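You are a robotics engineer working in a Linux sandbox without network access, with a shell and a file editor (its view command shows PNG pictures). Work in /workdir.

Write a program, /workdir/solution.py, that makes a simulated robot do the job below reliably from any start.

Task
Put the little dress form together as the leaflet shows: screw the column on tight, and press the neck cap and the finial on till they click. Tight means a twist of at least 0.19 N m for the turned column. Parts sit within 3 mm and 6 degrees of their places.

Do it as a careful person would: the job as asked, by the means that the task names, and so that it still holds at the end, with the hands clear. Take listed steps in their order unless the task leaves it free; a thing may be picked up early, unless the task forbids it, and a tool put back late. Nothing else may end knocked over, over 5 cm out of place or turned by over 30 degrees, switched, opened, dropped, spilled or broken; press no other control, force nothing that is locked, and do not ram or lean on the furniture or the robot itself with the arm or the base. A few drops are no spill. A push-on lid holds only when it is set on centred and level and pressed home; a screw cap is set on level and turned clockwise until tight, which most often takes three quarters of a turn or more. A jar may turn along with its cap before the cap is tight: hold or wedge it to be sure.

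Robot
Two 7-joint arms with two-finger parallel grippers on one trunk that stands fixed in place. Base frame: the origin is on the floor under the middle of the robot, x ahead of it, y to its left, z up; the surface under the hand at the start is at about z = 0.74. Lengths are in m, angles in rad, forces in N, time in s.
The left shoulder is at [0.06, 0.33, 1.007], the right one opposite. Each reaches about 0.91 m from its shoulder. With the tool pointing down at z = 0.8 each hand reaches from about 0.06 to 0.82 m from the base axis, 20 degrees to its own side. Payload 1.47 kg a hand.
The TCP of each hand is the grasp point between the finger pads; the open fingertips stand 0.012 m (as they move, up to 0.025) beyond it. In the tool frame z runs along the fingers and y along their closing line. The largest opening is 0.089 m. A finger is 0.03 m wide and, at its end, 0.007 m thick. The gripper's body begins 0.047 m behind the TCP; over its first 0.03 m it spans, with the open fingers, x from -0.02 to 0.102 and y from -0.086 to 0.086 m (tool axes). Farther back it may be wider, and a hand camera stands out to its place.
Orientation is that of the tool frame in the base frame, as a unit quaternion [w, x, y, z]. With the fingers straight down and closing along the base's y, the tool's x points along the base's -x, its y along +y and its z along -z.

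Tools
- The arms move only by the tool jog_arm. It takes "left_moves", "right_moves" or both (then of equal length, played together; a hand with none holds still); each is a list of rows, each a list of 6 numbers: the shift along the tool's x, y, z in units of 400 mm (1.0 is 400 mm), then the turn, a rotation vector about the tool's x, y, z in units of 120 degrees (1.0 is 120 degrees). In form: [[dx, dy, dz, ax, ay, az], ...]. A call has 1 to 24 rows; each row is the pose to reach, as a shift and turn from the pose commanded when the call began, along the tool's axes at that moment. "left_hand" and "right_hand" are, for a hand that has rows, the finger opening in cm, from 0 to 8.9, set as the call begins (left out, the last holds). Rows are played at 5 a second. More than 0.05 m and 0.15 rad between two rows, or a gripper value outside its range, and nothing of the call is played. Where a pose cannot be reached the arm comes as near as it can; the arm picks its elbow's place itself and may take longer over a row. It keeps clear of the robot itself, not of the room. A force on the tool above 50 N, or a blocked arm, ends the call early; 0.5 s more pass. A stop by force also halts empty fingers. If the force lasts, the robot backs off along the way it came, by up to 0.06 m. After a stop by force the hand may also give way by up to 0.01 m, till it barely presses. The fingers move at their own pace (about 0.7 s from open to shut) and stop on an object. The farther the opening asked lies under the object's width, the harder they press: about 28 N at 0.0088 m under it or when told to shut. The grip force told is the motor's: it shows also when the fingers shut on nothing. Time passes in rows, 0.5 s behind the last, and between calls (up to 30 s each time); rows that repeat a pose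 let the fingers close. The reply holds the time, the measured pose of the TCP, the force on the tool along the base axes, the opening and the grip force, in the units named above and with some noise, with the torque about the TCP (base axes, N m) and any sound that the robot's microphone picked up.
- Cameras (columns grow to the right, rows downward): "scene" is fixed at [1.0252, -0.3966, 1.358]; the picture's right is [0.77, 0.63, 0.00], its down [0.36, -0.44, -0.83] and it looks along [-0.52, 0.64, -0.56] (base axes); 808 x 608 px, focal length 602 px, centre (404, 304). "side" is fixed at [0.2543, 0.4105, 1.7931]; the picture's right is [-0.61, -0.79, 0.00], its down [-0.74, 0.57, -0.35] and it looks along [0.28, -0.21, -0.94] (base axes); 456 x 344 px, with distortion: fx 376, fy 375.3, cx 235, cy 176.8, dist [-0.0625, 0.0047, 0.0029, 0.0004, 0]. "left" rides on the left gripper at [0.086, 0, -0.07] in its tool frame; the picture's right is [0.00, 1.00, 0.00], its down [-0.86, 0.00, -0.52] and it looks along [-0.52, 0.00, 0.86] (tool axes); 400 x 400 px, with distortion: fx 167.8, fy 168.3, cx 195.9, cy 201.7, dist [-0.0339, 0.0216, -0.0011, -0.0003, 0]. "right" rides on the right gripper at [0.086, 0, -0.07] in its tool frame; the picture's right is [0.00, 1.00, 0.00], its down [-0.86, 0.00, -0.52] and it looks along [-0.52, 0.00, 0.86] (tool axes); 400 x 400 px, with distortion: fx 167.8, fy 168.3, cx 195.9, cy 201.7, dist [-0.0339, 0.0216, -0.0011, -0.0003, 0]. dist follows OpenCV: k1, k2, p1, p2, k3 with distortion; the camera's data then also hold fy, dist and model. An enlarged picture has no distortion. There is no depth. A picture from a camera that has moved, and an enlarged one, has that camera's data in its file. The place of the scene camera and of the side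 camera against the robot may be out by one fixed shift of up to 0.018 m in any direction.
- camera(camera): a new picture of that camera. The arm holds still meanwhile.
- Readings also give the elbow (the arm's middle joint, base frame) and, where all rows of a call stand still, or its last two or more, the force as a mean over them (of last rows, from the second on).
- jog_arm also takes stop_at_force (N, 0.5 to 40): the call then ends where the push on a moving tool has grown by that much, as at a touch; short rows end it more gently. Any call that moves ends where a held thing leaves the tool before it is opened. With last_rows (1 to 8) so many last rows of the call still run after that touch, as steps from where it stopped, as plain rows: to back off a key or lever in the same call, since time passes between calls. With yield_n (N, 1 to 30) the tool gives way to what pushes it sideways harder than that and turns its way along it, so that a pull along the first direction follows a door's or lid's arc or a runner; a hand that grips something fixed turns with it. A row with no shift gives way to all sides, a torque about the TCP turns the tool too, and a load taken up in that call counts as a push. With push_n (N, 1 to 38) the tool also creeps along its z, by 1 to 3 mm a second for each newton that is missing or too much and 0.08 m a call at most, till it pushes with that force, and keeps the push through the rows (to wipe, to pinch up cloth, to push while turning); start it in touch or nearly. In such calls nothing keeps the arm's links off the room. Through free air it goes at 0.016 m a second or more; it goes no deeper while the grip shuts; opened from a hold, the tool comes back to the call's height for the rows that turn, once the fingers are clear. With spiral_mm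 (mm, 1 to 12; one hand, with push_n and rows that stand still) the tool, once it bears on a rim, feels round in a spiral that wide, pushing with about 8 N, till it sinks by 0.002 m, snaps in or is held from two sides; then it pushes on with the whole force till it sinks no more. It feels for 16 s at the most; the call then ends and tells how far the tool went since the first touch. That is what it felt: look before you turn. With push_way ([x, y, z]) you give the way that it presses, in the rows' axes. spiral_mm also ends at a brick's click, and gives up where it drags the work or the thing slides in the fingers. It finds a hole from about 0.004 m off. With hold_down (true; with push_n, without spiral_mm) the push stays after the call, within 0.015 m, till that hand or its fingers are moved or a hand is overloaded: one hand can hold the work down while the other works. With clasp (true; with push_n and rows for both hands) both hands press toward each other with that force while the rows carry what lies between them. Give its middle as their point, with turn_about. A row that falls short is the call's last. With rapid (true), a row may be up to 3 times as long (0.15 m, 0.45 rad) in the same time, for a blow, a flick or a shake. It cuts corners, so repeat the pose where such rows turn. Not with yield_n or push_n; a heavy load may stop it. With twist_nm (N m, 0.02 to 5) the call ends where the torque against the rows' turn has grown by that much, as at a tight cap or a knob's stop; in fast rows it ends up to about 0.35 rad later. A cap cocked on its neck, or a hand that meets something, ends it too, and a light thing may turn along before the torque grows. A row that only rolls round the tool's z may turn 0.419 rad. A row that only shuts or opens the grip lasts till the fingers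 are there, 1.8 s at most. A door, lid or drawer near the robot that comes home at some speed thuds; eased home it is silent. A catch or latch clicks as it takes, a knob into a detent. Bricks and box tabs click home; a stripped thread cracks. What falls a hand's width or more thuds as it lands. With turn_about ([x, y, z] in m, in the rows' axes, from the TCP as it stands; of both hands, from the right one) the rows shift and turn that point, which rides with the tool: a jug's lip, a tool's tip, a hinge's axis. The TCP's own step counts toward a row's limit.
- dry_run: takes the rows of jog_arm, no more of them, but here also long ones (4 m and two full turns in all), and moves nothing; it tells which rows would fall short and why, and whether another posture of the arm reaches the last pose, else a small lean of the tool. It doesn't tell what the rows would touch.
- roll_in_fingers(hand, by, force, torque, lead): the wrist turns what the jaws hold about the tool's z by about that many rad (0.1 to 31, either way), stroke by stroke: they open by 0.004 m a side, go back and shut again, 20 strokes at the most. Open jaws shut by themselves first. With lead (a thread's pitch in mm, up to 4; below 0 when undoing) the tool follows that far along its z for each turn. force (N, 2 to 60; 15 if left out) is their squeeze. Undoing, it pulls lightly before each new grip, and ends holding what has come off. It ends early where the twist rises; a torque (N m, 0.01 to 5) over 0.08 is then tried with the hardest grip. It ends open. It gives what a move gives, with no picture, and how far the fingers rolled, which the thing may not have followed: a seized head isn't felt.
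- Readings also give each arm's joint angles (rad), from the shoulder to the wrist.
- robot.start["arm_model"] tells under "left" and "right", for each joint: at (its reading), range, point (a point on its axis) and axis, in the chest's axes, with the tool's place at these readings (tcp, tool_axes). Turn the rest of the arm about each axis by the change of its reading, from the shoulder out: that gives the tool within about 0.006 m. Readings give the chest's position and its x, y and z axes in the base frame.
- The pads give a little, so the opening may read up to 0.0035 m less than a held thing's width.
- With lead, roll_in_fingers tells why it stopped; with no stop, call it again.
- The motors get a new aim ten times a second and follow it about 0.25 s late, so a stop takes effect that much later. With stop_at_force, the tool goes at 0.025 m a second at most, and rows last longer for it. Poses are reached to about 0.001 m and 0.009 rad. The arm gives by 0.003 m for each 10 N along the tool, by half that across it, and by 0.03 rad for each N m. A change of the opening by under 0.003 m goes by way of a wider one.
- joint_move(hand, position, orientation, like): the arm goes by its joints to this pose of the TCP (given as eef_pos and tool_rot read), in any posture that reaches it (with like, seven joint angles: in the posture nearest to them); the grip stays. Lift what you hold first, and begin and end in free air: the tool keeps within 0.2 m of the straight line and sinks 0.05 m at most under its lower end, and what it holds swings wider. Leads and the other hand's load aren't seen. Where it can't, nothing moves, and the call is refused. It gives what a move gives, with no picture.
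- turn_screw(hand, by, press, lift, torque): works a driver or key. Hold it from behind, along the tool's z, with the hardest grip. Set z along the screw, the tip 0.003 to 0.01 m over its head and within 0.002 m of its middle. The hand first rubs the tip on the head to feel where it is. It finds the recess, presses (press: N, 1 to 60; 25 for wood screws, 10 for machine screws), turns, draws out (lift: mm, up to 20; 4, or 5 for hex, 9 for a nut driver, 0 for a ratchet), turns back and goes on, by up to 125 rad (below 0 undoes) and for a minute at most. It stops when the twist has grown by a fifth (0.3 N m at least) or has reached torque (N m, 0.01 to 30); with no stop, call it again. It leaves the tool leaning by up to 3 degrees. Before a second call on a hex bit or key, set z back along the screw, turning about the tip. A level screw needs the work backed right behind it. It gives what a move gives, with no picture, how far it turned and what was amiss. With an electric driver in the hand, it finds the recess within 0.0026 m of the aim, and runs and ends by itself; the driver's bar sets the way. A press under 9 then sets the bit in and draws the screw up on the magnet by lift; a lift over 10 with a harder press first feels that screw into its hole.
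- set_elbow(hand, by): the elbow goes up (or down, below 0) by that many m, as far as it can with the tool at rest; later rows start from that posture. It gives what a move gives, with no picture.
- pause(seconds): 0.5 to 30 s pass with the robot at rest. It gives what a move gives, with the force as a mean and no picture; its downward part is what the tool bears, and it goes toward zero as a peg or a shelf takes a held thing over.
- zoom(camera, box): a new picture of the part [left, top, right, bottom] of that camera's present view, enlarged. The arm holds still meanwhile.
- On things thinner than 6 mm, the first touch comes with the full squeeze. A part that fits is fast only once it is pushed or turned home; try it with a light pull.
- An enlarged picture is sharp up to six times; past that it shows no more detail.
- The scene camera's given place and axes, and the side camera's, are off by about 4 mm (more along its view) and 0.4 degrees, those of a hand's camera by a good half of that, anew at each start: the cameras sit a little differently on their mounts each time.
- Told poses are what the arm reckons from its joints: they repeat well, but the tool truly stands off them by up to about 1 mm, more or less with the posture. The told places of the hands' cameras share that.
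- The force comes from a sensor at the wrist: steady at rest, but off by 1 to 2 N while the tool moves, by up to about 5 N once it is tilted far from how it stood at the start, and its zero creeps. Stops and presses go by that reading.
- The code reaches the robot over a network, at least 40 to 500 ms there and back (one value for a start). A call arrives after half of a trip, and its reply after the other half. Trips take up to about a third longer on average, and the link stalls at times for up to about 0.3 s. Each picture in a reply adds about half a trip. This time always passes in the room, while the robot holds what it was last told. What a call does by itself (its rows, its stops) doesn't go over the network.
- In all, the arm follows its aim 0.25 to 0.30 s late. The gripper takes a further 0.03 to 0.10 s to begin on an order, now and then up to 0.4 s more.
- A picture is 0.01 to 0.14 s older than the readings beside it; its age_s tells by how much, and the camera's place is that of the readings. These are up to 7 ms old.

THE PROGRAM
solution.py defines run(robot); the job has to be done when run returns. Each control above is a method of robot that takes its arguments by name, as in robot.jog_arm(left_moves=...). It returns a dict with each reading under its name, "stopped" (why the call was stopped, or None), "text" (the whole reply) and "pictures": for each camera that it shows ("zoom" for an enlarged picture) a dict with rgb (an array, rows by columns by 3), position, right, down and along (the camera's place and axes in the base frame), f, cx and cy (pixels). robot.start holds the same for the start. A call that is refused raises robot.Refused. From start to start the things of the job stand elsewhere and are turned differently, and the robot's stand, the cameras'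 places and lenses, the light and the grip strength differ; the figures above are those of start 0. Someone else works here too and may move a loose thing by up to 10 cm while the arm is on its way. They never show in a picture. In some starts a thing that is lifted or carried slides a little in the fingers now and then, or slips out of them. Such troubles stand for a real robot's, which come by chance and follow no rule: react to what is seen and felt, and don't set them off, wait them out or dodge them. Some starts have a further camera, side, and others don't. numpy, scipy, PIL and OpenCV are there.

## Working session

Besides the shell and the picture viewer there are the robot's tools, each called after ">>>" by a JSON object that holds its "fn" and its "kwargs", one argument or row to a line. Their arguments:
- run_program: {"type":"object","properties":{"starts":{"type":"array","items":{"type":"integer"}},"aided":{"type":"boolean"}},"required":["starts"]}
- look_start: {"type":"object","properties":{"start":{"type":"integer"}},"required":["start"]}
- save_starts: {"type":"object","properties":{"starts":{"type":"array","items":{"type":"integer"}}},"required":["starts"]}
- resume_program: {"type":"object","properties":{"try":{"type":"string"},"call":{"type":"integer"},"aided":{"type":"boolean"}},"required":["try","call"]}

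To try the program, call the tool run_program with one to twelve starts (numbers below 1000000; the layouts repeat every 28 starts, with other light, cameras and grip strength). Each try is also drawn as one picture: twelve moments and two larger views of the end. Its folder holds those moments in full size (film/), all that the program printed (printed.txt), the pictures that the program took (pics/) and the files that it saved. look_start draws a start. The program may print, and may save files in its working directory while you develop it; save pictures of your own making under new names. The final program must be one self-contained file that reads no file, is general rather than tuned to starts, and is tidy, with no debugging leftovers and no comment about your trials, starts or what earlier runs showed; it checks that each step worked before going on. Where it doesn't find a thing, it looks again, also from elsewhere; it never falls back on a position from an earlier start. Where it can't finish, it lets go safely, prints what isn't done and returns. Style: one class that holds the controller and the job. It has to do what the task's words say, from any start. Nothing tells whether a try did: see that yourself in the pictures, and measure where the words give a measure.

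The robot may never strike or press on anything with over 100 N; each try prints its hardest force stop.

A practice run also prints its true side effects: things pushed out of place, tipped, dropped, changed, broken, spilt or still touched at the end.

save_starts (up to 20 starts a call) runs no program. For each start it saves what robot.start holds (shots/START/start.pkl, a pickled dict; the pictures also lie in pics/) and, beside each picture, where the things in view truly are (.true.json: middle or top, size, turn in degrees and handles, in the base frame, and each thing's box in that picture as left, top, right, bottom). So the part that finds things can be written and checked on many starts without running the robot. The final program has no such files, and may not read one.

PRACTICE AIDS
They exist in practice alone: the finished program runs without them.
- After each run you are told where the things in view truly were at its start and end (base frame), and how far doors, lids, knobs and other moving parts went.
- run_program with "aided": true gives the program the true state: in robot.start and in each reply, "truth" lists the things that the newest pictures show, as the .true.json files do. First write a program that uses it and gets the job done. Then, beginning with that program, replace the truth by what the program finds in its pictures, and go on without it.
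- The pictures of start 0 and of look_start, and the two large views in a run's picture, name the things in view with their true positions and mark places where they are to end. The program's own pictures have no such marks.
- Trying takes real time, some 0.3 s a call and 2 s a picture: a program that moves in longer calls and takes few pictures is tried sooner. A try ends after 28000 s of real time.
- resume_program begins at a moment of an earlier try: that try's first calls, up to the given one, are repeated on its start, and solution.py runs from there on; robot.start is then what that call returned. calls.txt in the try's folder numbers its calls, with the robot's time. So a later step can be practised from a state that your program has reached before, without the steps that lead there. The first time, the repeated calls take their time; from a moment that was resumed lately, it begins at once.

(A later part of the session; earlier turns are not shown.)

```bash
cd /workdir && cat tmp/p127.py; ls runs/040_start127 | head -40; cat dev.py | head -120
```

```text
import sys; sys.path.insert(0,'/workdir')
from dev import *
ims=[]
for f in ('s040_look_toward','s044_approach','s051_look_toward'):
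    j,v=restore(f'runs/040_start127/{f}.pkl'); S=400
    ims.append(np.vstack([cv2.resize(v.rgb[...,::-1],(S,S)),cv2.resize(np.uint8(np.dstack([likeness(v,'steel'),covered(v,v.boards)*0.4,likeness(v,'steel')])*255),(S,S))]))
cv2.imwrite('tmp/a.png',np.hstack(ims))
calls.txt
film
film.png
log.txt
pics
printed.txt
s004_calibrate.pkl
s010_overview.pkl
s017_overview.pkl
s023_calibrate.pkl
s029_overview.pkl
s036_overview.pkl
s040_look_toward.pkl
s044_approach.pkl
s051_look_toward.pkl
s054_look_toward.pkl
s060_overview.pkl
s067_overview.pkl
s079_overview.pkl
s086_overview.pkl
solution.py
start.pkl
import sys,time,pickle,traceback,json
sys.path.insert(0,'/workdir')
from job import *
import job as J
def short(n): return n.split()[0][:3]+n.split()[1][:3] if ' ' in n else n
def mm(v): return '['+' '.join('%.1f'%x for x in np.asarray(v)*1000)+']'
class Dev(DressFormJob):
    def __init__(s,robot):
        s.n=0; s.j3=0; s.wall=1; s.T={}; s.fresh=set(); s.logf=open('log.txt','w',buffering=1); s.t0=time.process_time(); s.np=0; s.notes=[]
        super().__init__(robot)
        pickle.dump(robot.start,open('start.pkl','wb'))
    def log(s,*a): print('%d t%.0f'%(s.n,s.readings['t']),*a,file=s.logf)
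    def call(s,name,**k):
        s.n+=1; e0=s.read('elbow'); q0=s.read('joint angles'); t0=s.readings['t']; r=super().call(name,**k)
        if r.get('truth') is not None and r.get('pictures'):
            s.fresh={t['name'] for t in r['truth']}
            for t in r['truth']: s.T[t['name']]=t
        extra=[l for l in r['text'].split('\n') if l and not l.startswith(('left_','right_','t:','chest','zoom','picture'))]
        extra=[l for l in extra if 'joints allow' not in l and 'by as much as was asked' not in l]
        if name not in('zoom','set_elbow') and extra and 'stops so far' not in extra[0] and (r['stopped'] or any(w in r['text'] for w in('heard','reach','leant','short'))): s.log('  !',name,s.hand,{a:b for a,b in k.items() if 'moves' not in a},' '.join(extra)[:170],'F',s.read('wrist_force'))
        if name=='joint_move': s.log('  joints',s.hand,q0.round(2),s.read('joint angles').round(2),'like',np.round(k['like'],2)[:3],'elbow',e0.round(2),s.read('elbow').round(2),'miss',mm(s.read('eef_pos')-k['position']),'dt%.1f'%(s.readings['t']-t0))
        q=s.read('joint angles')
        if rolled_over(q)!=rolled_over(q0) or (q[5]<0)!=(q0[5]<0): s.log('  wrist',name,s.hand,q0[4:].round(2),q[4:].round(2),'z%.2f'%s.tool()[2,3])
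        s.j3=max(s.j3,abs(s.read('joint angles')[2])) if s.n>4 else 0
        if s.n>2: s.wall=min(s.wall,s.table[1,1]-s.read('elbow','left')[1])
        return r
    def mind_posture(s):
        q=s.read('joint angles'); n=s.n; super().mind_posture()
        if bent_back(q) and bent_back(s.read('joint angles')):
            p,way=s.plain_way(s.tool()); s.log('  bent',q.round(2),'want',p.round(2),'room%.0f'%(1000*s.room(s.hand,way,s.opening(),s.obstacles(),s.hold if s.held else None)),'swing%.2f'%max(length((w-way[0])[:3,3]) for w in way),'called',s.n-n)
    def state(s):
        return dict(poses={i.name:None if i.pose is None else i.pose.copy() for i in (*s.parts,*s.boards,s.leaflet)},hand=s.hand,held=s.held and s.held.name,hold=s.hold,site=s.site,placed=s.placed,table=s.table,
            readings={k:v for k,v in s.readings.items() if k not in('pictures','truth','arm_model')},cams={h:(c.mount,c.mat) for h,c in s.cameras.items()},tight=s.tight,truth={k:v for k,v in s.T.items()},fresh=s.fresh)
    def view_of(s,p):
        who=[f.name for f in traceback.extract_stack() if f.filename.endswith('job.py') and f.name not in('look','view_of')][-1:]; who=who[0] if who else 'x'
        d=s.state(); d['pic']=dict(p,rgb=cv2.imencode('.png',p['rgb'])[1]); pickle.dump(d,open('s%03d_%s.pkl'%(s.n,who),'wb')); s.np+=1
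        return super().view_of(p)
    def err(s,it,pose=None):
        pose=it.pose if pose is None else pose
        if pose is None: return 'NONE'
        if it.name not in s.T: return 'at'+mm(apply(pose,it.centre))+' t%.1f'%np.degrees(lean_of(pose))
        t=s.T[it.name]; e=apply(pose,it.centre)-t['centre']; y=''
        if getattr(it,'ways',1) is not None: y=' y%.1f'%np.degrees(wrap(2*(heading(pose[:3,0])-np.radians(t['yaw'])))/2)
        return ('' if it.name in s.fresh else '~')+'e'+mm(e)+' t%.1f/%s'%(np.degrees(lean_of(pose)),t.get('tilt'))+y
    def survey(s):
        super().survey(); s.log('table',s.table.round(3).ravel(),'cam',[mm(c.mount[:3,3]) for c in s.cameras.values()])
        for i in (*s.parts,*s.boards,s.leaflet): s.log('  ',short(i.name),s.err(i))
    def choose_site(s):
        w=super().choose_site(); s.log('site',s.site[:2,3].round(3),round(np.degrees(heading(s.site[:3,0]))),[i.name for i in w]); return w
    def plan(s,item,to_seat):
        t=time.process_time(); g=super().plan(item,to_seat)
        if g: s.log('plan',short(item.name),g.hand,g.aim.kind,'c%.1f'%g.cost,'tilt%.0f'%np.degrees(np.arccos(min(1,-g.tool[2,2]))),'roll%.0f'%np.degrees(wrap(yaw_of(g.tool)-heading(g.tool[:3,3]-s.shoulders[g.hand]))),'tip',mm(apply(inverse(g.hold),Z*finger_reach(item.width))),'cpu%.0f'%(time.process_time()-t))
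        else: s.log('plan',short(item.name),'NONE')
        return g
    def recognise(s,item,view):
        r=super().recognise(item,view); s.log('  recognise',short(item.name),s.err(item),['%.2f/%.0f'%(x.overlap,np.degrees(lean_of(x.pose))) for x in r]); return r
    def confirm(s,item,g,v):
        r=super().confirm(item,g,v); s.log('  confirm',r,s.err(item),'sc%.2f'%s.score(item,v[-1])); return r
    def score(s,item,v): return fit(item,item.pose,[v],leeway(0.05,0.05),s.known(item),0.5*MM).score
    def measure_hold(s,v):
        b=s.hold
        try: super().measure_hold(v)
        finally:
            d=inverse(b)@s.hold; s.log('  hold w%.1f f%.0f'%(s.opening()*1000,s.read('finger_force')),'d',mm(apply(s.hold,s.held.centre)-apply(b,s.held.centre)),'r%.1f'%np.degrees(length(turn_of(d))),s.err(s.held),'sc%.2f'%s.score(s.held,v))
    def find_foot(s,v,*a):
        b=s.parts[0].pose; r=super().find_foot(v,*a); s.log('  foot',r,'d',mm((s.parts[0].pose-b)[:3,3]),s.err(s.parts[0]),'sc%.2f'%s.score(s.parts[0],v[-1])); return r
    def find_guide(s,g,v):
        b=g.pose; r=super().find_guide(g,v); s.log('  guide',short(g.name),r,'d',mm((g.pose-b)[:3,3]),s.err(g),'sc%.2f'%s.score(g,v[-1])); return r
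    def lower(s,goal):
        s.goal=goal
        try: super().lower(goal)
        finally: s.goal=None
    goal=None
    def steadying_grasp(s,*a,**k):
        t=time.process_time(); g=super().steadying_grasp(*a,**k)
        s.log('  holder',*((g.item.name,g.hand,'c%.1f'%g.cost,'tilt%.0f'%np.degrees(np.arccos(min(1,-g.tool[2,2]))),'camz%.2f'%g.tool[2,0],'tip',mm(apply(inverse(g.hold),Z*finger_reach(0.018)))) if g else ['NONE']),'cpu%.0f'%(time.process_time()-t)); return g
    def free_sector(s):
        r=super().free_sector(); s.log('  sector',np.round(r,1)); return r
    def press(s):
        s.goal=s.seat_of(s.held,0)
        try: return super().press()
        finally: s.goal=None
    def feel(s,g,f,*a,**k):
        r=super().feel(g,f,*a,**k)
        if s.goal is not None and s.held: s.log('  feel',f,r,'above%.1f'%(s.above(s.goal)*1000),'off',mm((s.held.pose-s.goal)[:2,3]),'F',s.read('wrist_force'))
        return r
    def roll(s,by,step=0.4,**k):
        r=super().roll(by,step,**k); s.log('  roll %.2f'%by,k,'z%.1f'%(s.tool()[2,3]*1000),'xy',mm(s.tool()[:2,3]),'T',s.read('wrist_torque')[2],'F',s.read('wrist_force'),'w%.1f'%(s.opening()*1000),'oF',s.read('wrist_force',s.other_hand())); return r
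    def check_seated(s,item):
        try: super().check_seated(item)
        finally: s.log('  seated',short(item.name),s.err(item),'z',s.T.get(item.name,{}).get('foot_top_z'))
    def search(s,item):
        s.log('search',item.name)
        try: super().search(item)
        finally: s.log('  found',s.err(item))
    def recover(s):
        e=sys.exc_info()[1]; s.log('SETBACK',e,[f.name for f in traceback.extract_tb(e.__traceback__) if f.filename.endswith('job.py')][-4:]); s.notes.append(str(e)); super().recover()
def run(robot,cls=Dev):
    d=cls(robot); J.print=d.log
    try: d.assemble()
    except BaseException as e:
        d.log(traceback.format_exc()); print('CRASH',repr(e)[:150])
    d.log('END placed',d.placed,'cpu%.0f'%(time.process_time()-d.t0),'pics',d.np,'wall%.2f'%d.wall,'j3 %.2f'%d.j3)
    print('placed',d.placed,'setbacks',d.notes)
DressFormJob.err=Dev.err
def restore(f):
    d=pickle.load(open(f,'rb')); j=DressFormJob(Record(start=pickle.load(open(f.rsplit('/',1)[0]+'/start.pkl','rb'))))
    j.readings.update(d['readings']); j.hand,j.hold,j.site,j.placed,j.table=d['hand'],d['hold'],d['site'],d['placed'],d['table']
    for i in (*j.parts,*j.boards,j.leaflet):
        i.pose=d['poses'][i.name]
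        if i.name==d['held']: j.held=i
    for h,(e,m) in d['cams'].items(): j.cameras[h].mount,j.cameras[h].mat=e,m
    j.T=d['truth']; j.fresh=d['fresh']; v=j.view_of(dict(d['pic'],rgb=cv2.imdecode(d['pic']['rgb'],1))); return j,v
def resumed(robot,f,cls=Dev):
    d=pickle.load(open(f,'rb')); now=robot.start; robot.start=pickle.load(open(f.rsplit('/',1)[0]+'/start.pkl','rb')); j=cls(robot); J.print=j.log
    j.readings.update(d['readings']); j.readings.update(now); j.hand,j.hold,j.site,j.placed,j.table=d['hand'],d['hold'],d['site'],d['placed'],d['table']
    for i in (*j.parts,*j.boards,j.leaflet):
        i.pose=d['poses'][i.name]
        if i.name==d['held']: j.held=i
    for h,(e,m) in d['cams'].items(): j.cameras[h].mount,j.cameras[h].mat=e,m
```

```bash
cd /workdir && cat src/f_job.py
```

```text
    # ------------------------------------------------------------ picking up

    def plan(self, item, to_seat):
        """A grasp that takes a part to its seat if that can be done, or else to a better place or attitude; or None."""
        lean = lean_of(item.pose)
        lean = min(lean, np.pi - lean) if item.either_end else lean
        if is_foot(item) and (abs(item.pose[2, 1]) > 0.7 or lean > 135 * DEG):
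            aims = {hand: self.aim_in_air(item, hand) for hand in SIDES}
            return cheapest(self.grasp(item, aim, hands=[hand]) for hand, aim in aims.items() if aim)
        aims = [self.aim_at_seat(item)] if to_seat and not (item.stuff == 'linen' and lean > 20 * DEG) else []
        aims += [self.aim_aside(item)]
        if lean > 120 * DEG and item.ways is None:
            aims += [self.aim_aside(item, tipped(item, 100 * DEG))]
        options = list(product(((0,), CANTS), aims))
        if 60 * DEG < lean < 120 * DEG:
            options.append(((0,), self.aim_aside(item, tipped(item, 40 * DEG if item.high[2] < 10 * MM else lean))))
        return next(filter(None, (self.grasp(item, aim, cants) for cants, aim in options)), None)

    def neighbours(self, item):
        """The loose parts nearest to a part, which could be set aside."""
        loose = [other for other in self.parts[self.placed:] if other is not item and other.pose is not None]
        return sorted((other for other in loose if other.stuff != 'steel'),
                      key=lambda other: length(middle_of(other) - middle_of(item)))[:4]

    def plan_or_clear(self, item, to_seat):
        """A plan for a part; where a neighbour leaves no room for any, that one is set aside first."""
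        grasp = self.plan(item, to_seat)
        if grasp:
            return grasp
        for other in () if self.reserved else self.neighbours(item):
            pose, other.pose = other.pose, None
            grasp, other.pose = self.plan(item, False), pose
            if grasp:
                self.make_way(other, grasp)
        self.lose(item)
        raise Setback(f'there is no way to take the {item.name}')

    def make_way(self, other, grasp):
        """Set aside a part that is in the way of a grasp; the step then begins anew."""
        self.reserved = [posed(make_hand(grasp.item.width + SLACK), grasp.tool)]
        try:
            self.carry(other, to_seat=False)
        finally:
            self.reserved = []
        raise Setback(f'the {other.name} was in the way of the {grasp.item.name}')

    def approach(self, item, to_seat):
        """Bring the open hand before a part, seen from two sides; gives the grasp, or None if plans have changed."""
        grasp = self.plan_or_clear(item, to_seat)
        self.use(grasp.hand)
        corners = apply(item.pose, item.points)
        top = np.r_[middle_of(item)[:2], corners[:, 2].max()]
        self.travel(self.viewpoint(top, grasp.tool, 0.13), item.width + SLACK)
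        view = self.look(corners, 35 * MM)
        guesses = self.recognise(item, view)
        if not guesses:
            self.give_up_place(item)
        self.touch_up(view, but=item)
        grasp = self.plan_or_clear(item, to_seat)
        if grasp.hand != self.hand:
            return None
        self.travel(backed(grasp.tool, STANDOFF))
        before = item.pose
        if not self.confirm(item, guesses, [view, self.look(apply(item.pose, item.points), 8 * MM)]):
            return None
        grasp.tool = item.pose @ inverse(before) @ grasp.tool
        return grasp

    def close_on(self, item, tool):
        """Go round a part from the stand-off and shut the fingers on it."""
        self.refusals.append((self.hand, tool))
        self.move_exactly(backed(tool, STANDOFF - 5 * MM))
        for force, step in ((5, 5 * MM), (7, 2.5 * MM)):
            if length((self.tool() - tool)[:3, 3]) > 3 * MM:
                self.feel(tool, force, step)
        if length((self.tool() - tool)[:3, 3]) > 3 * MM:
            raise Setback(f'the fingers met something on their way round the {item.name}')
        self.move_exactly(tool)
        self.set_fingers(0)
        if not -4.5 * MM < self.opening() - item.width < 3 * MM:
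            self.set_fingers(item.width + SLACK)
            raise Setback(f'the fingers did not close on the {item.name} as they should')
        self.refusals.pop()

    def take(self, grasp):
        self.close_on(grasp.item, grasp.tool)
        miss = inverse(self.tool()) @ grasp.tool
        self.held, self.hold = grasp.item, frame(miss[:3, 3] * (1, 0, 1), turn(turn_of(miss) * Y)) @ grasp.hold
        self.held.pose = self.tool() @ self.hold

    def check_hold(self):
        self.measure_hold(self.look(apply(self.held.pose, self.held.points), 10 * MM))

    def lift(self):
        """Lift the held part, right off the stand if it is there, and see how it sits in the fingers."""
        item = self.held
        on_stand = self.placed and length((item.pose - self.site)[:2, 3]) < 8 * MM
        rise = max(LIFT, TABLE + item.mouth + HOVER - item.pose[2, 3] if on_stand else 0)
        self.move(shifted(self.tool(), Z * rise), step=0.01)
        self.check_hold()

    def hand_over(self, aim):
        """Pass the held foot to the other hand, which gives it the rest of a quarter turn; gives that hand's aim."""
        foot, goal = self.held, self.goal_for(aim)
        self.travel(goal @ inverse(self.hold))
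        self.check_hold()
        onward = self.aim_aside(foot, None if goal[2, 2] > 0 else [turn(X * way * np.pi / 2) for way in (-1, 1)])
        with self.other_hand_at_work():
            grasp = self.grasp(foot, onward, hands=[self.hand])
            if not grasp:
                raise Setback(f'the {self.hand} hand cannot take the {foot.name} over')
            self.travel(backed(grasp.tool, STANDOFF), foot.width + SLACK)
            self.take(grasp)
        with suppress(Setback):
            self.let_go(foot)
            self.park()
        self.hand, self.held = grasp.hand, foot
        self.check_hold()
        return onward

    # ------------------------------------------------------------ putting down

    def goal_for(self, aim):
        goal = self.placing(self.hand, self.held, self.hold, aim, leave=1)[1]
        if goal is None:
            raise Setback(f'the {self.held.name} cannot be put there as it is held')
        return goal

    def above(self, goal):
        return self.held.pose[2, 3] - goal[2, 3]

    def let_go(self, item):
        self.held = None
        self.set_fingers(item.width + SLACK)
        self.move(backed(self.tool(), STANDOFF), step=0.015)

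    def set_down(self, aim):
        """Stand the held part on the mat."""
        item, goal = self.held, self.goal_for(aim)
        self.travel(shifted(goal, Z * HOVER) @ inverse(self.hold))
        with suppress(Setback):
            self.check_hold()
        if np.isfinite(strain(goal @ inverse(self.hold), self.shoulders[self.hand], leave=1)):
            self.move_exactly(shifted(goal, Z * HOVER) @ inverse(self.hold))
        self.feel(shifted(self.tool(), -Z * (self.above(goal) + 8 * MM)), 3, step=1.5 * MM)
        if self.above(goal) > 7 * MM:
            self.move(shifted(self.tool(), Z * LIFT))
            self.cluttered.append(posed(item, goal))
            raise Setback(f'something lies where the {item.name} was to stand')
        item.pose = shifted(goal, (item.pose - goal)[:3, 3] * (1, 1, 0))
        self.let_go(item)

    def find_stand(self, guide, like):
        """Look down on the stand, and for it round about if it has been moved; gives the view."""
        foot = self.parts[0]
        for spin in (0, 0.6, -0.6):
            top = apply(guide.pose, Z * guide.high[2])
            self.travel(self.viewpoint(top, spun(like, spin), 0.13))
            view = self.look(np.vstack([apply(foot.pose, foot.points), top]), 10 * MM)
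            there = self.placed > 6 or self.find_foot([view])
            if there and (guide is foot or self.find_guide(guide, [view])):
                return view
            middle = foot.pose[:3, 3] + Z * (top[2] - TABLE) / 2
            self.travel(self.viewpoint(middle + like[:3, 0] * (0.07, 0.07, 0), like, 0.25))
            self.find_feet_again(self.look(middle[None], 0.2), 0.11)
        raise Setback('the stand is not as it was left')

    def line_up(self):
        """Bring the held part just over its seat, as seen from there; gives that seat."""
        item, foot = self.held, self.parts[0]
        guide, rise = self.parts[item.guide], Z * (item.mouth - item.seat + HOVER)
        above = self.find_stand(guide, self.goal_for(self.aim_at_seat(item)) @ inverse(self.hold))
        goal = self.goal_for(self.aim_at_seat(item))
        way = heading(goal[:3, 0]) - heading(foot.pose[:3, 0])
        self.travel(shifted(goal, rise) @ inverse(self.hold))
        for _ in range(3):
            head = guide.points[guide.points[:, 2] > guide.high[2] - 0.042]
            view = self.look(np.vstack([apply(item.pose, item.points), apply(guide.pose, head)]), 8 * MM)
            self.measure_hold(view)
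            view.hand[-1].pose = item.pose
            if not (self.find_foot([above, view], 2 * MM) if guide is foot else self.find_guide(guide, [above, view])):
                raise Setback('the stand has shifted')
            goal = self.seat_of(item, heading(foot.pose[:3, 0]) + way)
            if length(item.pose[:3, 3] - goal[:3, 3] - rise) < 4 * MM and lean_of(item.pose) < 3 * DEG:
                break
            self.move(shifted(goal, rise) @ inverse(self.hold), step=0.01)
        return goal

    def lower(self, goal):
        """Lower the held part onto its seat, feeling round for the way in if it meets the rim."""
        item, tool = self.held, goal @ inverse(self.hold)
        depth, aside = item.mouth - item.seat, unit(tool[:3, 1] * (1, 1, 0))
        for x, y in ((0, 0), (1.8, 0), (-1.8, 0), (0, 1.8), (0, -1.8),
                     (3.2, 1.8), (-3.2, -1.8), (-3.2, 1.8), (3.2, -1.8)):
            offset = (x * np.cross(Z, aside) + y * aside) * MM
            self.move_exactly(shifted(tool, offset + Z * (depth + 4 * MM)))
            bottom = shifted(tool, offset - Z * 8 * MM)
            self.feel(bottom, 4)
            if self.above(goal) < depth - 3.2 * MM:
                break
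            self.move(shifted(self.tool(), Z * (depth + 4 * MM - self.above(goal))))
        else:
            raise Setback(f'the {item.name} does not go on')
        for force in (7, 11):
            if self.above(goal) > (5.5 * MM if item.joint else 1.5 * MM):
                self.feel(bottom, force, step=1.5 * MM)

    def put_on(self):
        """Take the held part to the stand and lower it there, with a fresh look if it does not go on."""
        for chances in (2, 1, 0):
            try:
                return self.lower(self.line_up())
            except Setback:
                if self.held:
                    self.move(shifted(self.tool(), Z * (LIFT + (self.held.mouth - self.held.seat) / 2)))
                if not (self.held and chances):
                    raise

    def check_seated(self, item):
        """See that a part that has been let go sits where it should."""
        guide = self.parts[item.guide or 0]
        view = self.look(np.vstack([apply(other.pose, other.points) for other in (item, guide)]), 10 * MM)
        if item is not guide:
            self.find_guide(guide, [view])
            item.pose = self.seat_of(item, heading(item.pose[:3, 0]))
        spread = (3, 3, 0.5) if item is guide else (0.7, 0.7, 3)
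        result = fit(item, item.pose, [view], leeway(spread, (0.3, 0.3, 3)), self.known(), 3 * MM)
        raised, item.pose = (result.pose - item.pose)[2, 3], result.pose
        if result.score < 0.35 or not (item is guide or self.sits(item)):
            self.lose(item)
            raise Setback(f'the {item.name} does not sit right')
        item.pose = shifted(item.pose, -Z * raised)

    # ------------------------------------------------------------ fastening

    def press(self):
        """Press the held part home, and ease off; one that does not click is lifted off again."""
        item = self.held
        for force in (18, 28):
            if 'snap' not in self.heard:
                self.feel(shifted(self.tool(), -Z * (3 + 0.45 * force) * MM), force, step=MM)
        if 'snap' not in self.heard:
            self.move(shifted(self.tool(), Z * (item.mouth - item.seat + LIFT)), step=0.01)
            raise Setback(f'the {item.name} did not click')
        self.held = None
        with suppress(Setback):
            self.move(shifted(self.tool(), Z * 0.25 * MM * max(self.read('wrist_force')[2] - 2, 0)))
            self.straighten(item)

    def straighten(self, top):
        """The pole has some play: if the form leans, bring the part at its top back over its feet."""
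        lean = (self.parts[0].pose - top.pose)[:3, 3] * (1, 1, 0)
        if 2 * MM < length(lean) < 8 * MM:
            self.move(shifted(self.tool(), lean), step=MM)
            for item in self.parts[6:self.placed]:
                item.pose = shifted(item.pose, lean)

    def round_column(self, hand, angle=0):
        """A hand's pose, upright round the column, at an angle from the middle of its roll."""
        place = apply(self.parts[3].pose, Z * (22 * MM + finger_reach(self.parts[3].width)))
        return aimed(place, heading(place - self.shoulders[hand]) - angle)

    def steadying_grasp(self, hands=tuple(SIDES), without=()):
        """The best grasp on a foot that leaves the other hand room to turn the column; None if there is none."""
        grasps = []
        for turner, holder in permutations(SIDES):
            tool, shoulder = self.round_column(turner), self.shoulders[turner]
            if holder in hands and np.isfinite(strain(backed(tool, STANDOFF), shoulder)):
                wrist = wrist_of(tool, shoulder)
                arm = make_arm(tool, None, wrist, elbow_of(wrist, shoulder))
                grasps += [self.grasp(foot, None, hands=[holder], things=self.known(foot, *without) + arm)
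                           for foot in self.parts[:2]]
        return cheapest(grasps)

    def hold_stand(self):
        """Take hold of a foot, if there is room for that or can be made; tells whether it is held."""
        column, grasp = self.parts[3], self.steadying_grasp()
        if not grasp:
            for other in self.neighbours(column):
                if grasp := self.steadying_grasp(without=[other]):
                    self.make_way(other, grasp)
            return False
        self.use(grasp.hand)
        self.find_stand(column, grasp.tool)
        grasp = self.steadying_grasp([self.hand])
        if not grasp:
            raise Setback('the stand has turned')
        self.travel(backed(grasp.tool, STANDOFF), grasp.item.width + SLACK)
        self.close_on(grasp.item, grasp.tool)
        return True

    def free_sector(self):
        """The widest range of angles through which the hand may roll round the column, and one to come and go at."""
        points, width = cloud_of(self.known(*self.parts[:self.placed])), self.parts[3].width + SLACK
        angles = np.arange(-24, 25) * 0.1
        free = [self.room(self.hand, [self.round_column(self.hand, angle)], width, points) > 7 * MM for angle in angles]
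        first, end = max(np.flatnonzero(np.diff(np.r_[0, free, 0])).reshape(-1, 2), key=np.ptp, default=(0, 0))
        if end - first < 6:
            raise Setback('there is no room to turn the column')
        tools = [self.round_column(self.hand, angle) for angle in angles[first:end]]
        rooms = [self.room(self.hand, [backed(tool, 0.03 * k) for k in range(4)], width, points) for tool in tools]
        return angles[first], angles[end - 1], angles[first + np.argmax(rooms - 3 * MM * abs(angles[first:end]))]

    def stroke(self, end, twists, enough, push):
        """Turn the column on till the hand has this yaw; once it is snug, go in small steps and note each twist.

        Tells whether the twist has been enough twice.
        """
        zero, steps, tight = self.read('wrist_torque')[2], 6 * bool(twists), False
        while (left := self.stance()[5] - end) > 0.04 and steps < 22 and not tight:
            if steps:
                self.roll(0.04, 0.03, **push)
                twist = abs(self.read('wrist_torque')[2] - zero)
                twists += [twist] * bool(twist > 0.07)
                steps, tight = steps + (1 if twist > 0.07 else -1), np.greater_equal(twists, enough).sum() > 1
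            else:
                steps = 6 * bool(self.roll(min(left, 1.9), 0.08, twist_nm=0.08, **push))
        if push:
            self.roll(0, push_n=1)
        return tight

    def turn_tight(self, push):
        """Turn the column, stroke by stroke, till it is tight; a smaller margin will do if the fingers slip."""
        column, (back, on, start) = self.parts[3], self.free_sector()
        above = self.find_stand(column, self.round_column(self.hand, start))
        self.travel(backed(self.round_column(self.hand, start), STANDOFF), column.width + SLACK)
        self.find_guide(column, [above, self.look(apply(column.pose, column.points), 8 * MM)])
        self.close_on(column, self.round_column(self.hand, start))
        middle, run, stalls, twists = self.stance()[5] + start, 0, 0, []
        while not self.stroke(middle - on, twists, max(TIGHT - 0.006 * stalls, 0.2), push):
            run, stalls = run + on - back, stalls + (max(twists, default=0) > 0.15)
            if run > 50 or stalls > 8:
                raise Setback('the column does not get tight')
            self.set_fingers(column.width + 10 * MM)
            self.roll(self.stance()[5] - middle + back)
            self.set_fingers(0)
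        self.tight, column.pose = True, self.seat_of(column, 0)
        self.set_fingers(column.width + SLACK)
        self.roll(self.stance()[5] - middle + start)
        self.move(backed(self.tool(), STANDOFF), step=0.015)

    def screw(self):
        """Screw the column tight while the other hand holds a foot or, failing that, while pressing the stand down."""
        if self.hold_stand():
            with self.other_hand_at_work():
                self.turn_tight({})
                self.park()
            self.let_go(self.parts[0])
        else:
            self.use(min(SIDES, key=lambda hand: length(self.shoulders[hand] - self.site[:3, 3])))
            self.turn_tight({'push_n': 22})

    def finish(self):
        """Let go of the part that has been lowered onto the stand, once it has clicked if it should."""
        item = self.held
        if item.joint == 'snap':
            self.press()
        seat = self.seat_of(item, heading(item.pose[:3, 0]))
        item.pose = shifted(seat, Z * self.above(seat)) if item.joint == 'thread' else seat
        self.placed += bool(item.joint)
        self.let_go(item)
        if not item.joint:
            self.check_seated(item)
            self.placed += 1

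    # ------------------------------------------------------------ the whole

    def carry(self, item, to_seat):
        """Take a part one stage on: to its seat, or to a place on the mat."""
        if self.sits(item) and item.joint != 'snap':
            self.placed += 1
            return
        grasp = self.approach(item, to_seat)
        if not grasp:
            return
        sitting = self.sits(item)
        self.take(grasp)
        if sitting:
            return self.finish()
        self.heard = ''
        self.lift()
        if grasp.aim.kind != 'seat':
            self.set_down(self.hand_over(grasp.aim) if grasp.aim.kind == 'air' else grasp.aim)
        elif item.guide is None:
            self.set_down(grasp.aim)
            self.check_seated(item)
            self.placed += 1
        else:
            self.put_on()
            self.finish()

    def start_stand(self):
        """Choose and clear a site, and put the studded foot there."""
        foot = self.parts[0]
        in_the_way = self.choose_site()
        if in_the_way:
            self.carry(in_the_way[0], to_seat=False)
        elif length((self.site - foot.pose)[:2, 3]) > MM or lean_of(foot.pose) > 1.5 * DEG:
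            self.carry(foot, to_seat=True)
        else:
            self.placed = 1

    def draw_back(self):
        self.held = None
        self.set_fingers(self.opening() + 10 * MM)
        self.feel(backed(self.tool(), STANDOFF), 12, step=5 * MM)
        self.feel(shifted(self.tool(), Z * 15 * MM), 8, step=5 * MM)

    def put_down_somehow(self, item):
        """Stand the held part on the mat, or else lay it down as it is held, if need be right where it is."""
        with suppress(Setback):
            return self.set_down(self.aim_aside(item))
        with suppress(Setback):
            if self.held:
                self.set_down(self.aim_aside(item, [item.pose[:3, :3]]))
        with suppress(Setback):
            if self.held:
                self.feel(shifted(self.tool(), Z * (TABLE - apply(item.pose, item.points)[:, 2].min())), 3)
        self.held = None
        if item.pose is not None:
            self.lose(item)

    def recover(self):
        """After a setback: put down what is held, open the hands and draw them back."""
        both = not self.resting(self.other_hand())
        if both:
            with self.other_hand_at_work(), suppress(Setback):
                self.draw_back()
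        if self.held:
            self.put_down_somehow(self.held)
        with suppress(Setback):
            self.draw_back()
            self.call('pause', seconds=1)
        for hand in 2 * self.hands() if both else ():
            self.hand = hand
            with suppress(Setback):
                self.park()

    def get_ready(self):
        for hand in SIDES:
            self.hand = hand
            goal = frame(self.rest_of(hand)[:3, 3], self.tool()[:3, :3])
            self.go_by_joints(goal, self.plain_way(goal)[0])
        for hand in SIDES:
            self.hand = hand
            self.park()

    def advance(self):
        if all(item.pose is None for item in self.parts):
            self.get_ready()
            self.survey()
        elif self.missing:
            item = self.missing.pop()
            if item.pose is None:
                self.search(item)
        elif self.placed == 4 and not self.tight:
            self.screw()
        elif self.parts[self.placed].pose is None:
            self.search(self.parts[self.placed])
        elif self.placed:
            self.carry(self.parts[self.placed], to_seat=True)
        else:
            self.start_stand()

    def assemble(self):
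        tries = Counter()
        while self.placed < len(self.parts) and tries[self.placed, self.tight] < 24:
            stage = self.placed, self.tight
            tries[stage] += 1
            try:
                self.advance()
            except (Setback, LookupError, TypeError, ValueError, cv2.error) as setback:
                print(f'Setback: {setback}.')
                tries[stage] += tries[stage, str(setback)]
                tries[stage, str(setback)] += 1
                self.recover()
        with suppress(Setback):
            self.park()
        left = ['screwing the column tight'] * (not self.tight) + [item.name for item in self.parts[self.placed:]]
        print(f'Not done: {", ".join(left)}.' if left else 'The dress form is together.')


def run(robot):
    DressFormJob(robot).assemble()
```

```bash
cd /workdir && export OMP_NUM_THREADS=1 OPENBLAS_NUM_THREADS=1 && python tmp/p127.py; cat runs/040_start127/log.txt | cut -c1-200; sed -n 1,331p src/a_shapes.py | grep -n "pole\|steel\|HOLDER\|BOARD" 
```

```text
12 t632   joints left [ 0.42 -0.82  0.31  2.56 -0.34  0.99  1.05] [ 0.84 -0.77  0.    2.53 -0.63  1.13  1.3 ] like [ 0.85 -0.77  0.  ] elbow [-0.11  0.39  1.24] [-0.05  0.45  1.25] miss [0.2 0.2 -0.4]
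31 t655   joints right [ 0.18 -0.9   0.48  2.58 -0.12  0.95  0.87] [ 0.84 -0.77  0.01  2.54 -0.63  1.13  1.29] like [ 0.85 -0.77 -0.  ] elbow [-0.14 -0.34  1.23] [-0.05 -0.45  1.25] miss [0.4 -0.5 0.3
36 t656 search steel pole
40 t673   found e[-17.5 -6.5 -5.0] t90.0/96
40 t673 plan stepol right seat c6.5 tilt60 roll-26 tip [-9.2 0.0 71.9] cpu2
42 t680   joints right [ 1.3   0.42 -0.51  1.87 -0.13  0.43  0.62] [ 0.83  0.38  0.    1.85 -0.51  0.48  0.88] like [ 0.83  0.38 -0.  ] elbow [ 0.13 -0.18  1.26] [ 0.17 -0.21  1.26] miss [0.0 0.4 -0.1
44 t682   recognise stepol e[-17.5 -6.5 -5.0] t90.0/96 []
44 t682 Setback: the steel pole is not where it was seen.
44 t682 SETBACK the steel pole is not where it was seen ['advance', 'carry', 'approach', 'give_up_place']
48 t689 search steel pole
62 t709   joints right [ 0.29 -0.86  0.4   2.57 -0.23  0.96  0.97] [ 0.84 -0.77  0.01  2.54 -0.64  1.12  1.3 ] like [ 0.85 -0.77  0.  ] elbow [-0.13 -0.37  1.23] [-0.05 -0.45  1.25] miss [0.6 -0.2 -0.
71 t720   joints right [ 0.89 -0.66 -0.34  1.76 -0.3   1.94  0.53] [ 0.16 -0.59  0.    1.78 -0.04  1.87  0.18] like [ 0.16 -0.59  0.  ] elbow [-0.02 -0.45  1.27] [-0.06 -0.35  1.28] miss [0.0 -0.2 -0.
73 t723   joints left [ 0.92 -0.65 -0.42  1.7  -0.28  2.02  0.44] [ 0.03 -0.53  0.    1.72  0.    1.96  0.03] like [ 0.04 -0.54 -0.  ] elbow [-0.01  0.45  1.27] [-0.04  0.33  1.29] miss [0.5 0.2 -0.4]
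81 t733   joints left [ 0.14 -0.92  0.51  2.57 -0.08  0.94  0.84] [ 0.85 -0.77  0.    2.53 -0.64  1.13  1.31] like [ 0.85 -0.76 -0.  ] elbow [-0.15  0.33  1.22] [-0.05  0.45  1.25] miss [-0.5 -0.5 -0.
86 t735   found e[4.4 1.1 -5.0] t90.0/96
86 t735 plan stepol NONE
86 t735 plan stepol NONE
86 t735 plan stepol NONE
86 t735 plan stepol NONE
86 t735 plan stepol NONE
86 t735 Setback: there is no way to take the steel pole.
86 t735 SETBACK there is no way to take the steel pole ['advance', 'carry', 'approach', 'plan_or_clear']
23:BOARD = 8 * MM
218:        part('studded foot', foot((3, 12.7)) + [lathe('steel', (2.9, 12.7), (2.9, 40.7), (2.1, 41.5))],
228:        part('steel pole', [lathe('steel', (4.1, 0), (4.95, 0.85), (4.95, 91.15), (4.1, 92))],
250:# Where the pole stands on its board.
251:HOLDER = frame((-66 * MM, 62 * MM, BOARD))
263:    return [make_board('stand parts board', 100, 100, [(HOLDER[:2, 3] / MM, 11, 5.5, 30), ((-4, 56), 2.5, 0, 22)]),
```

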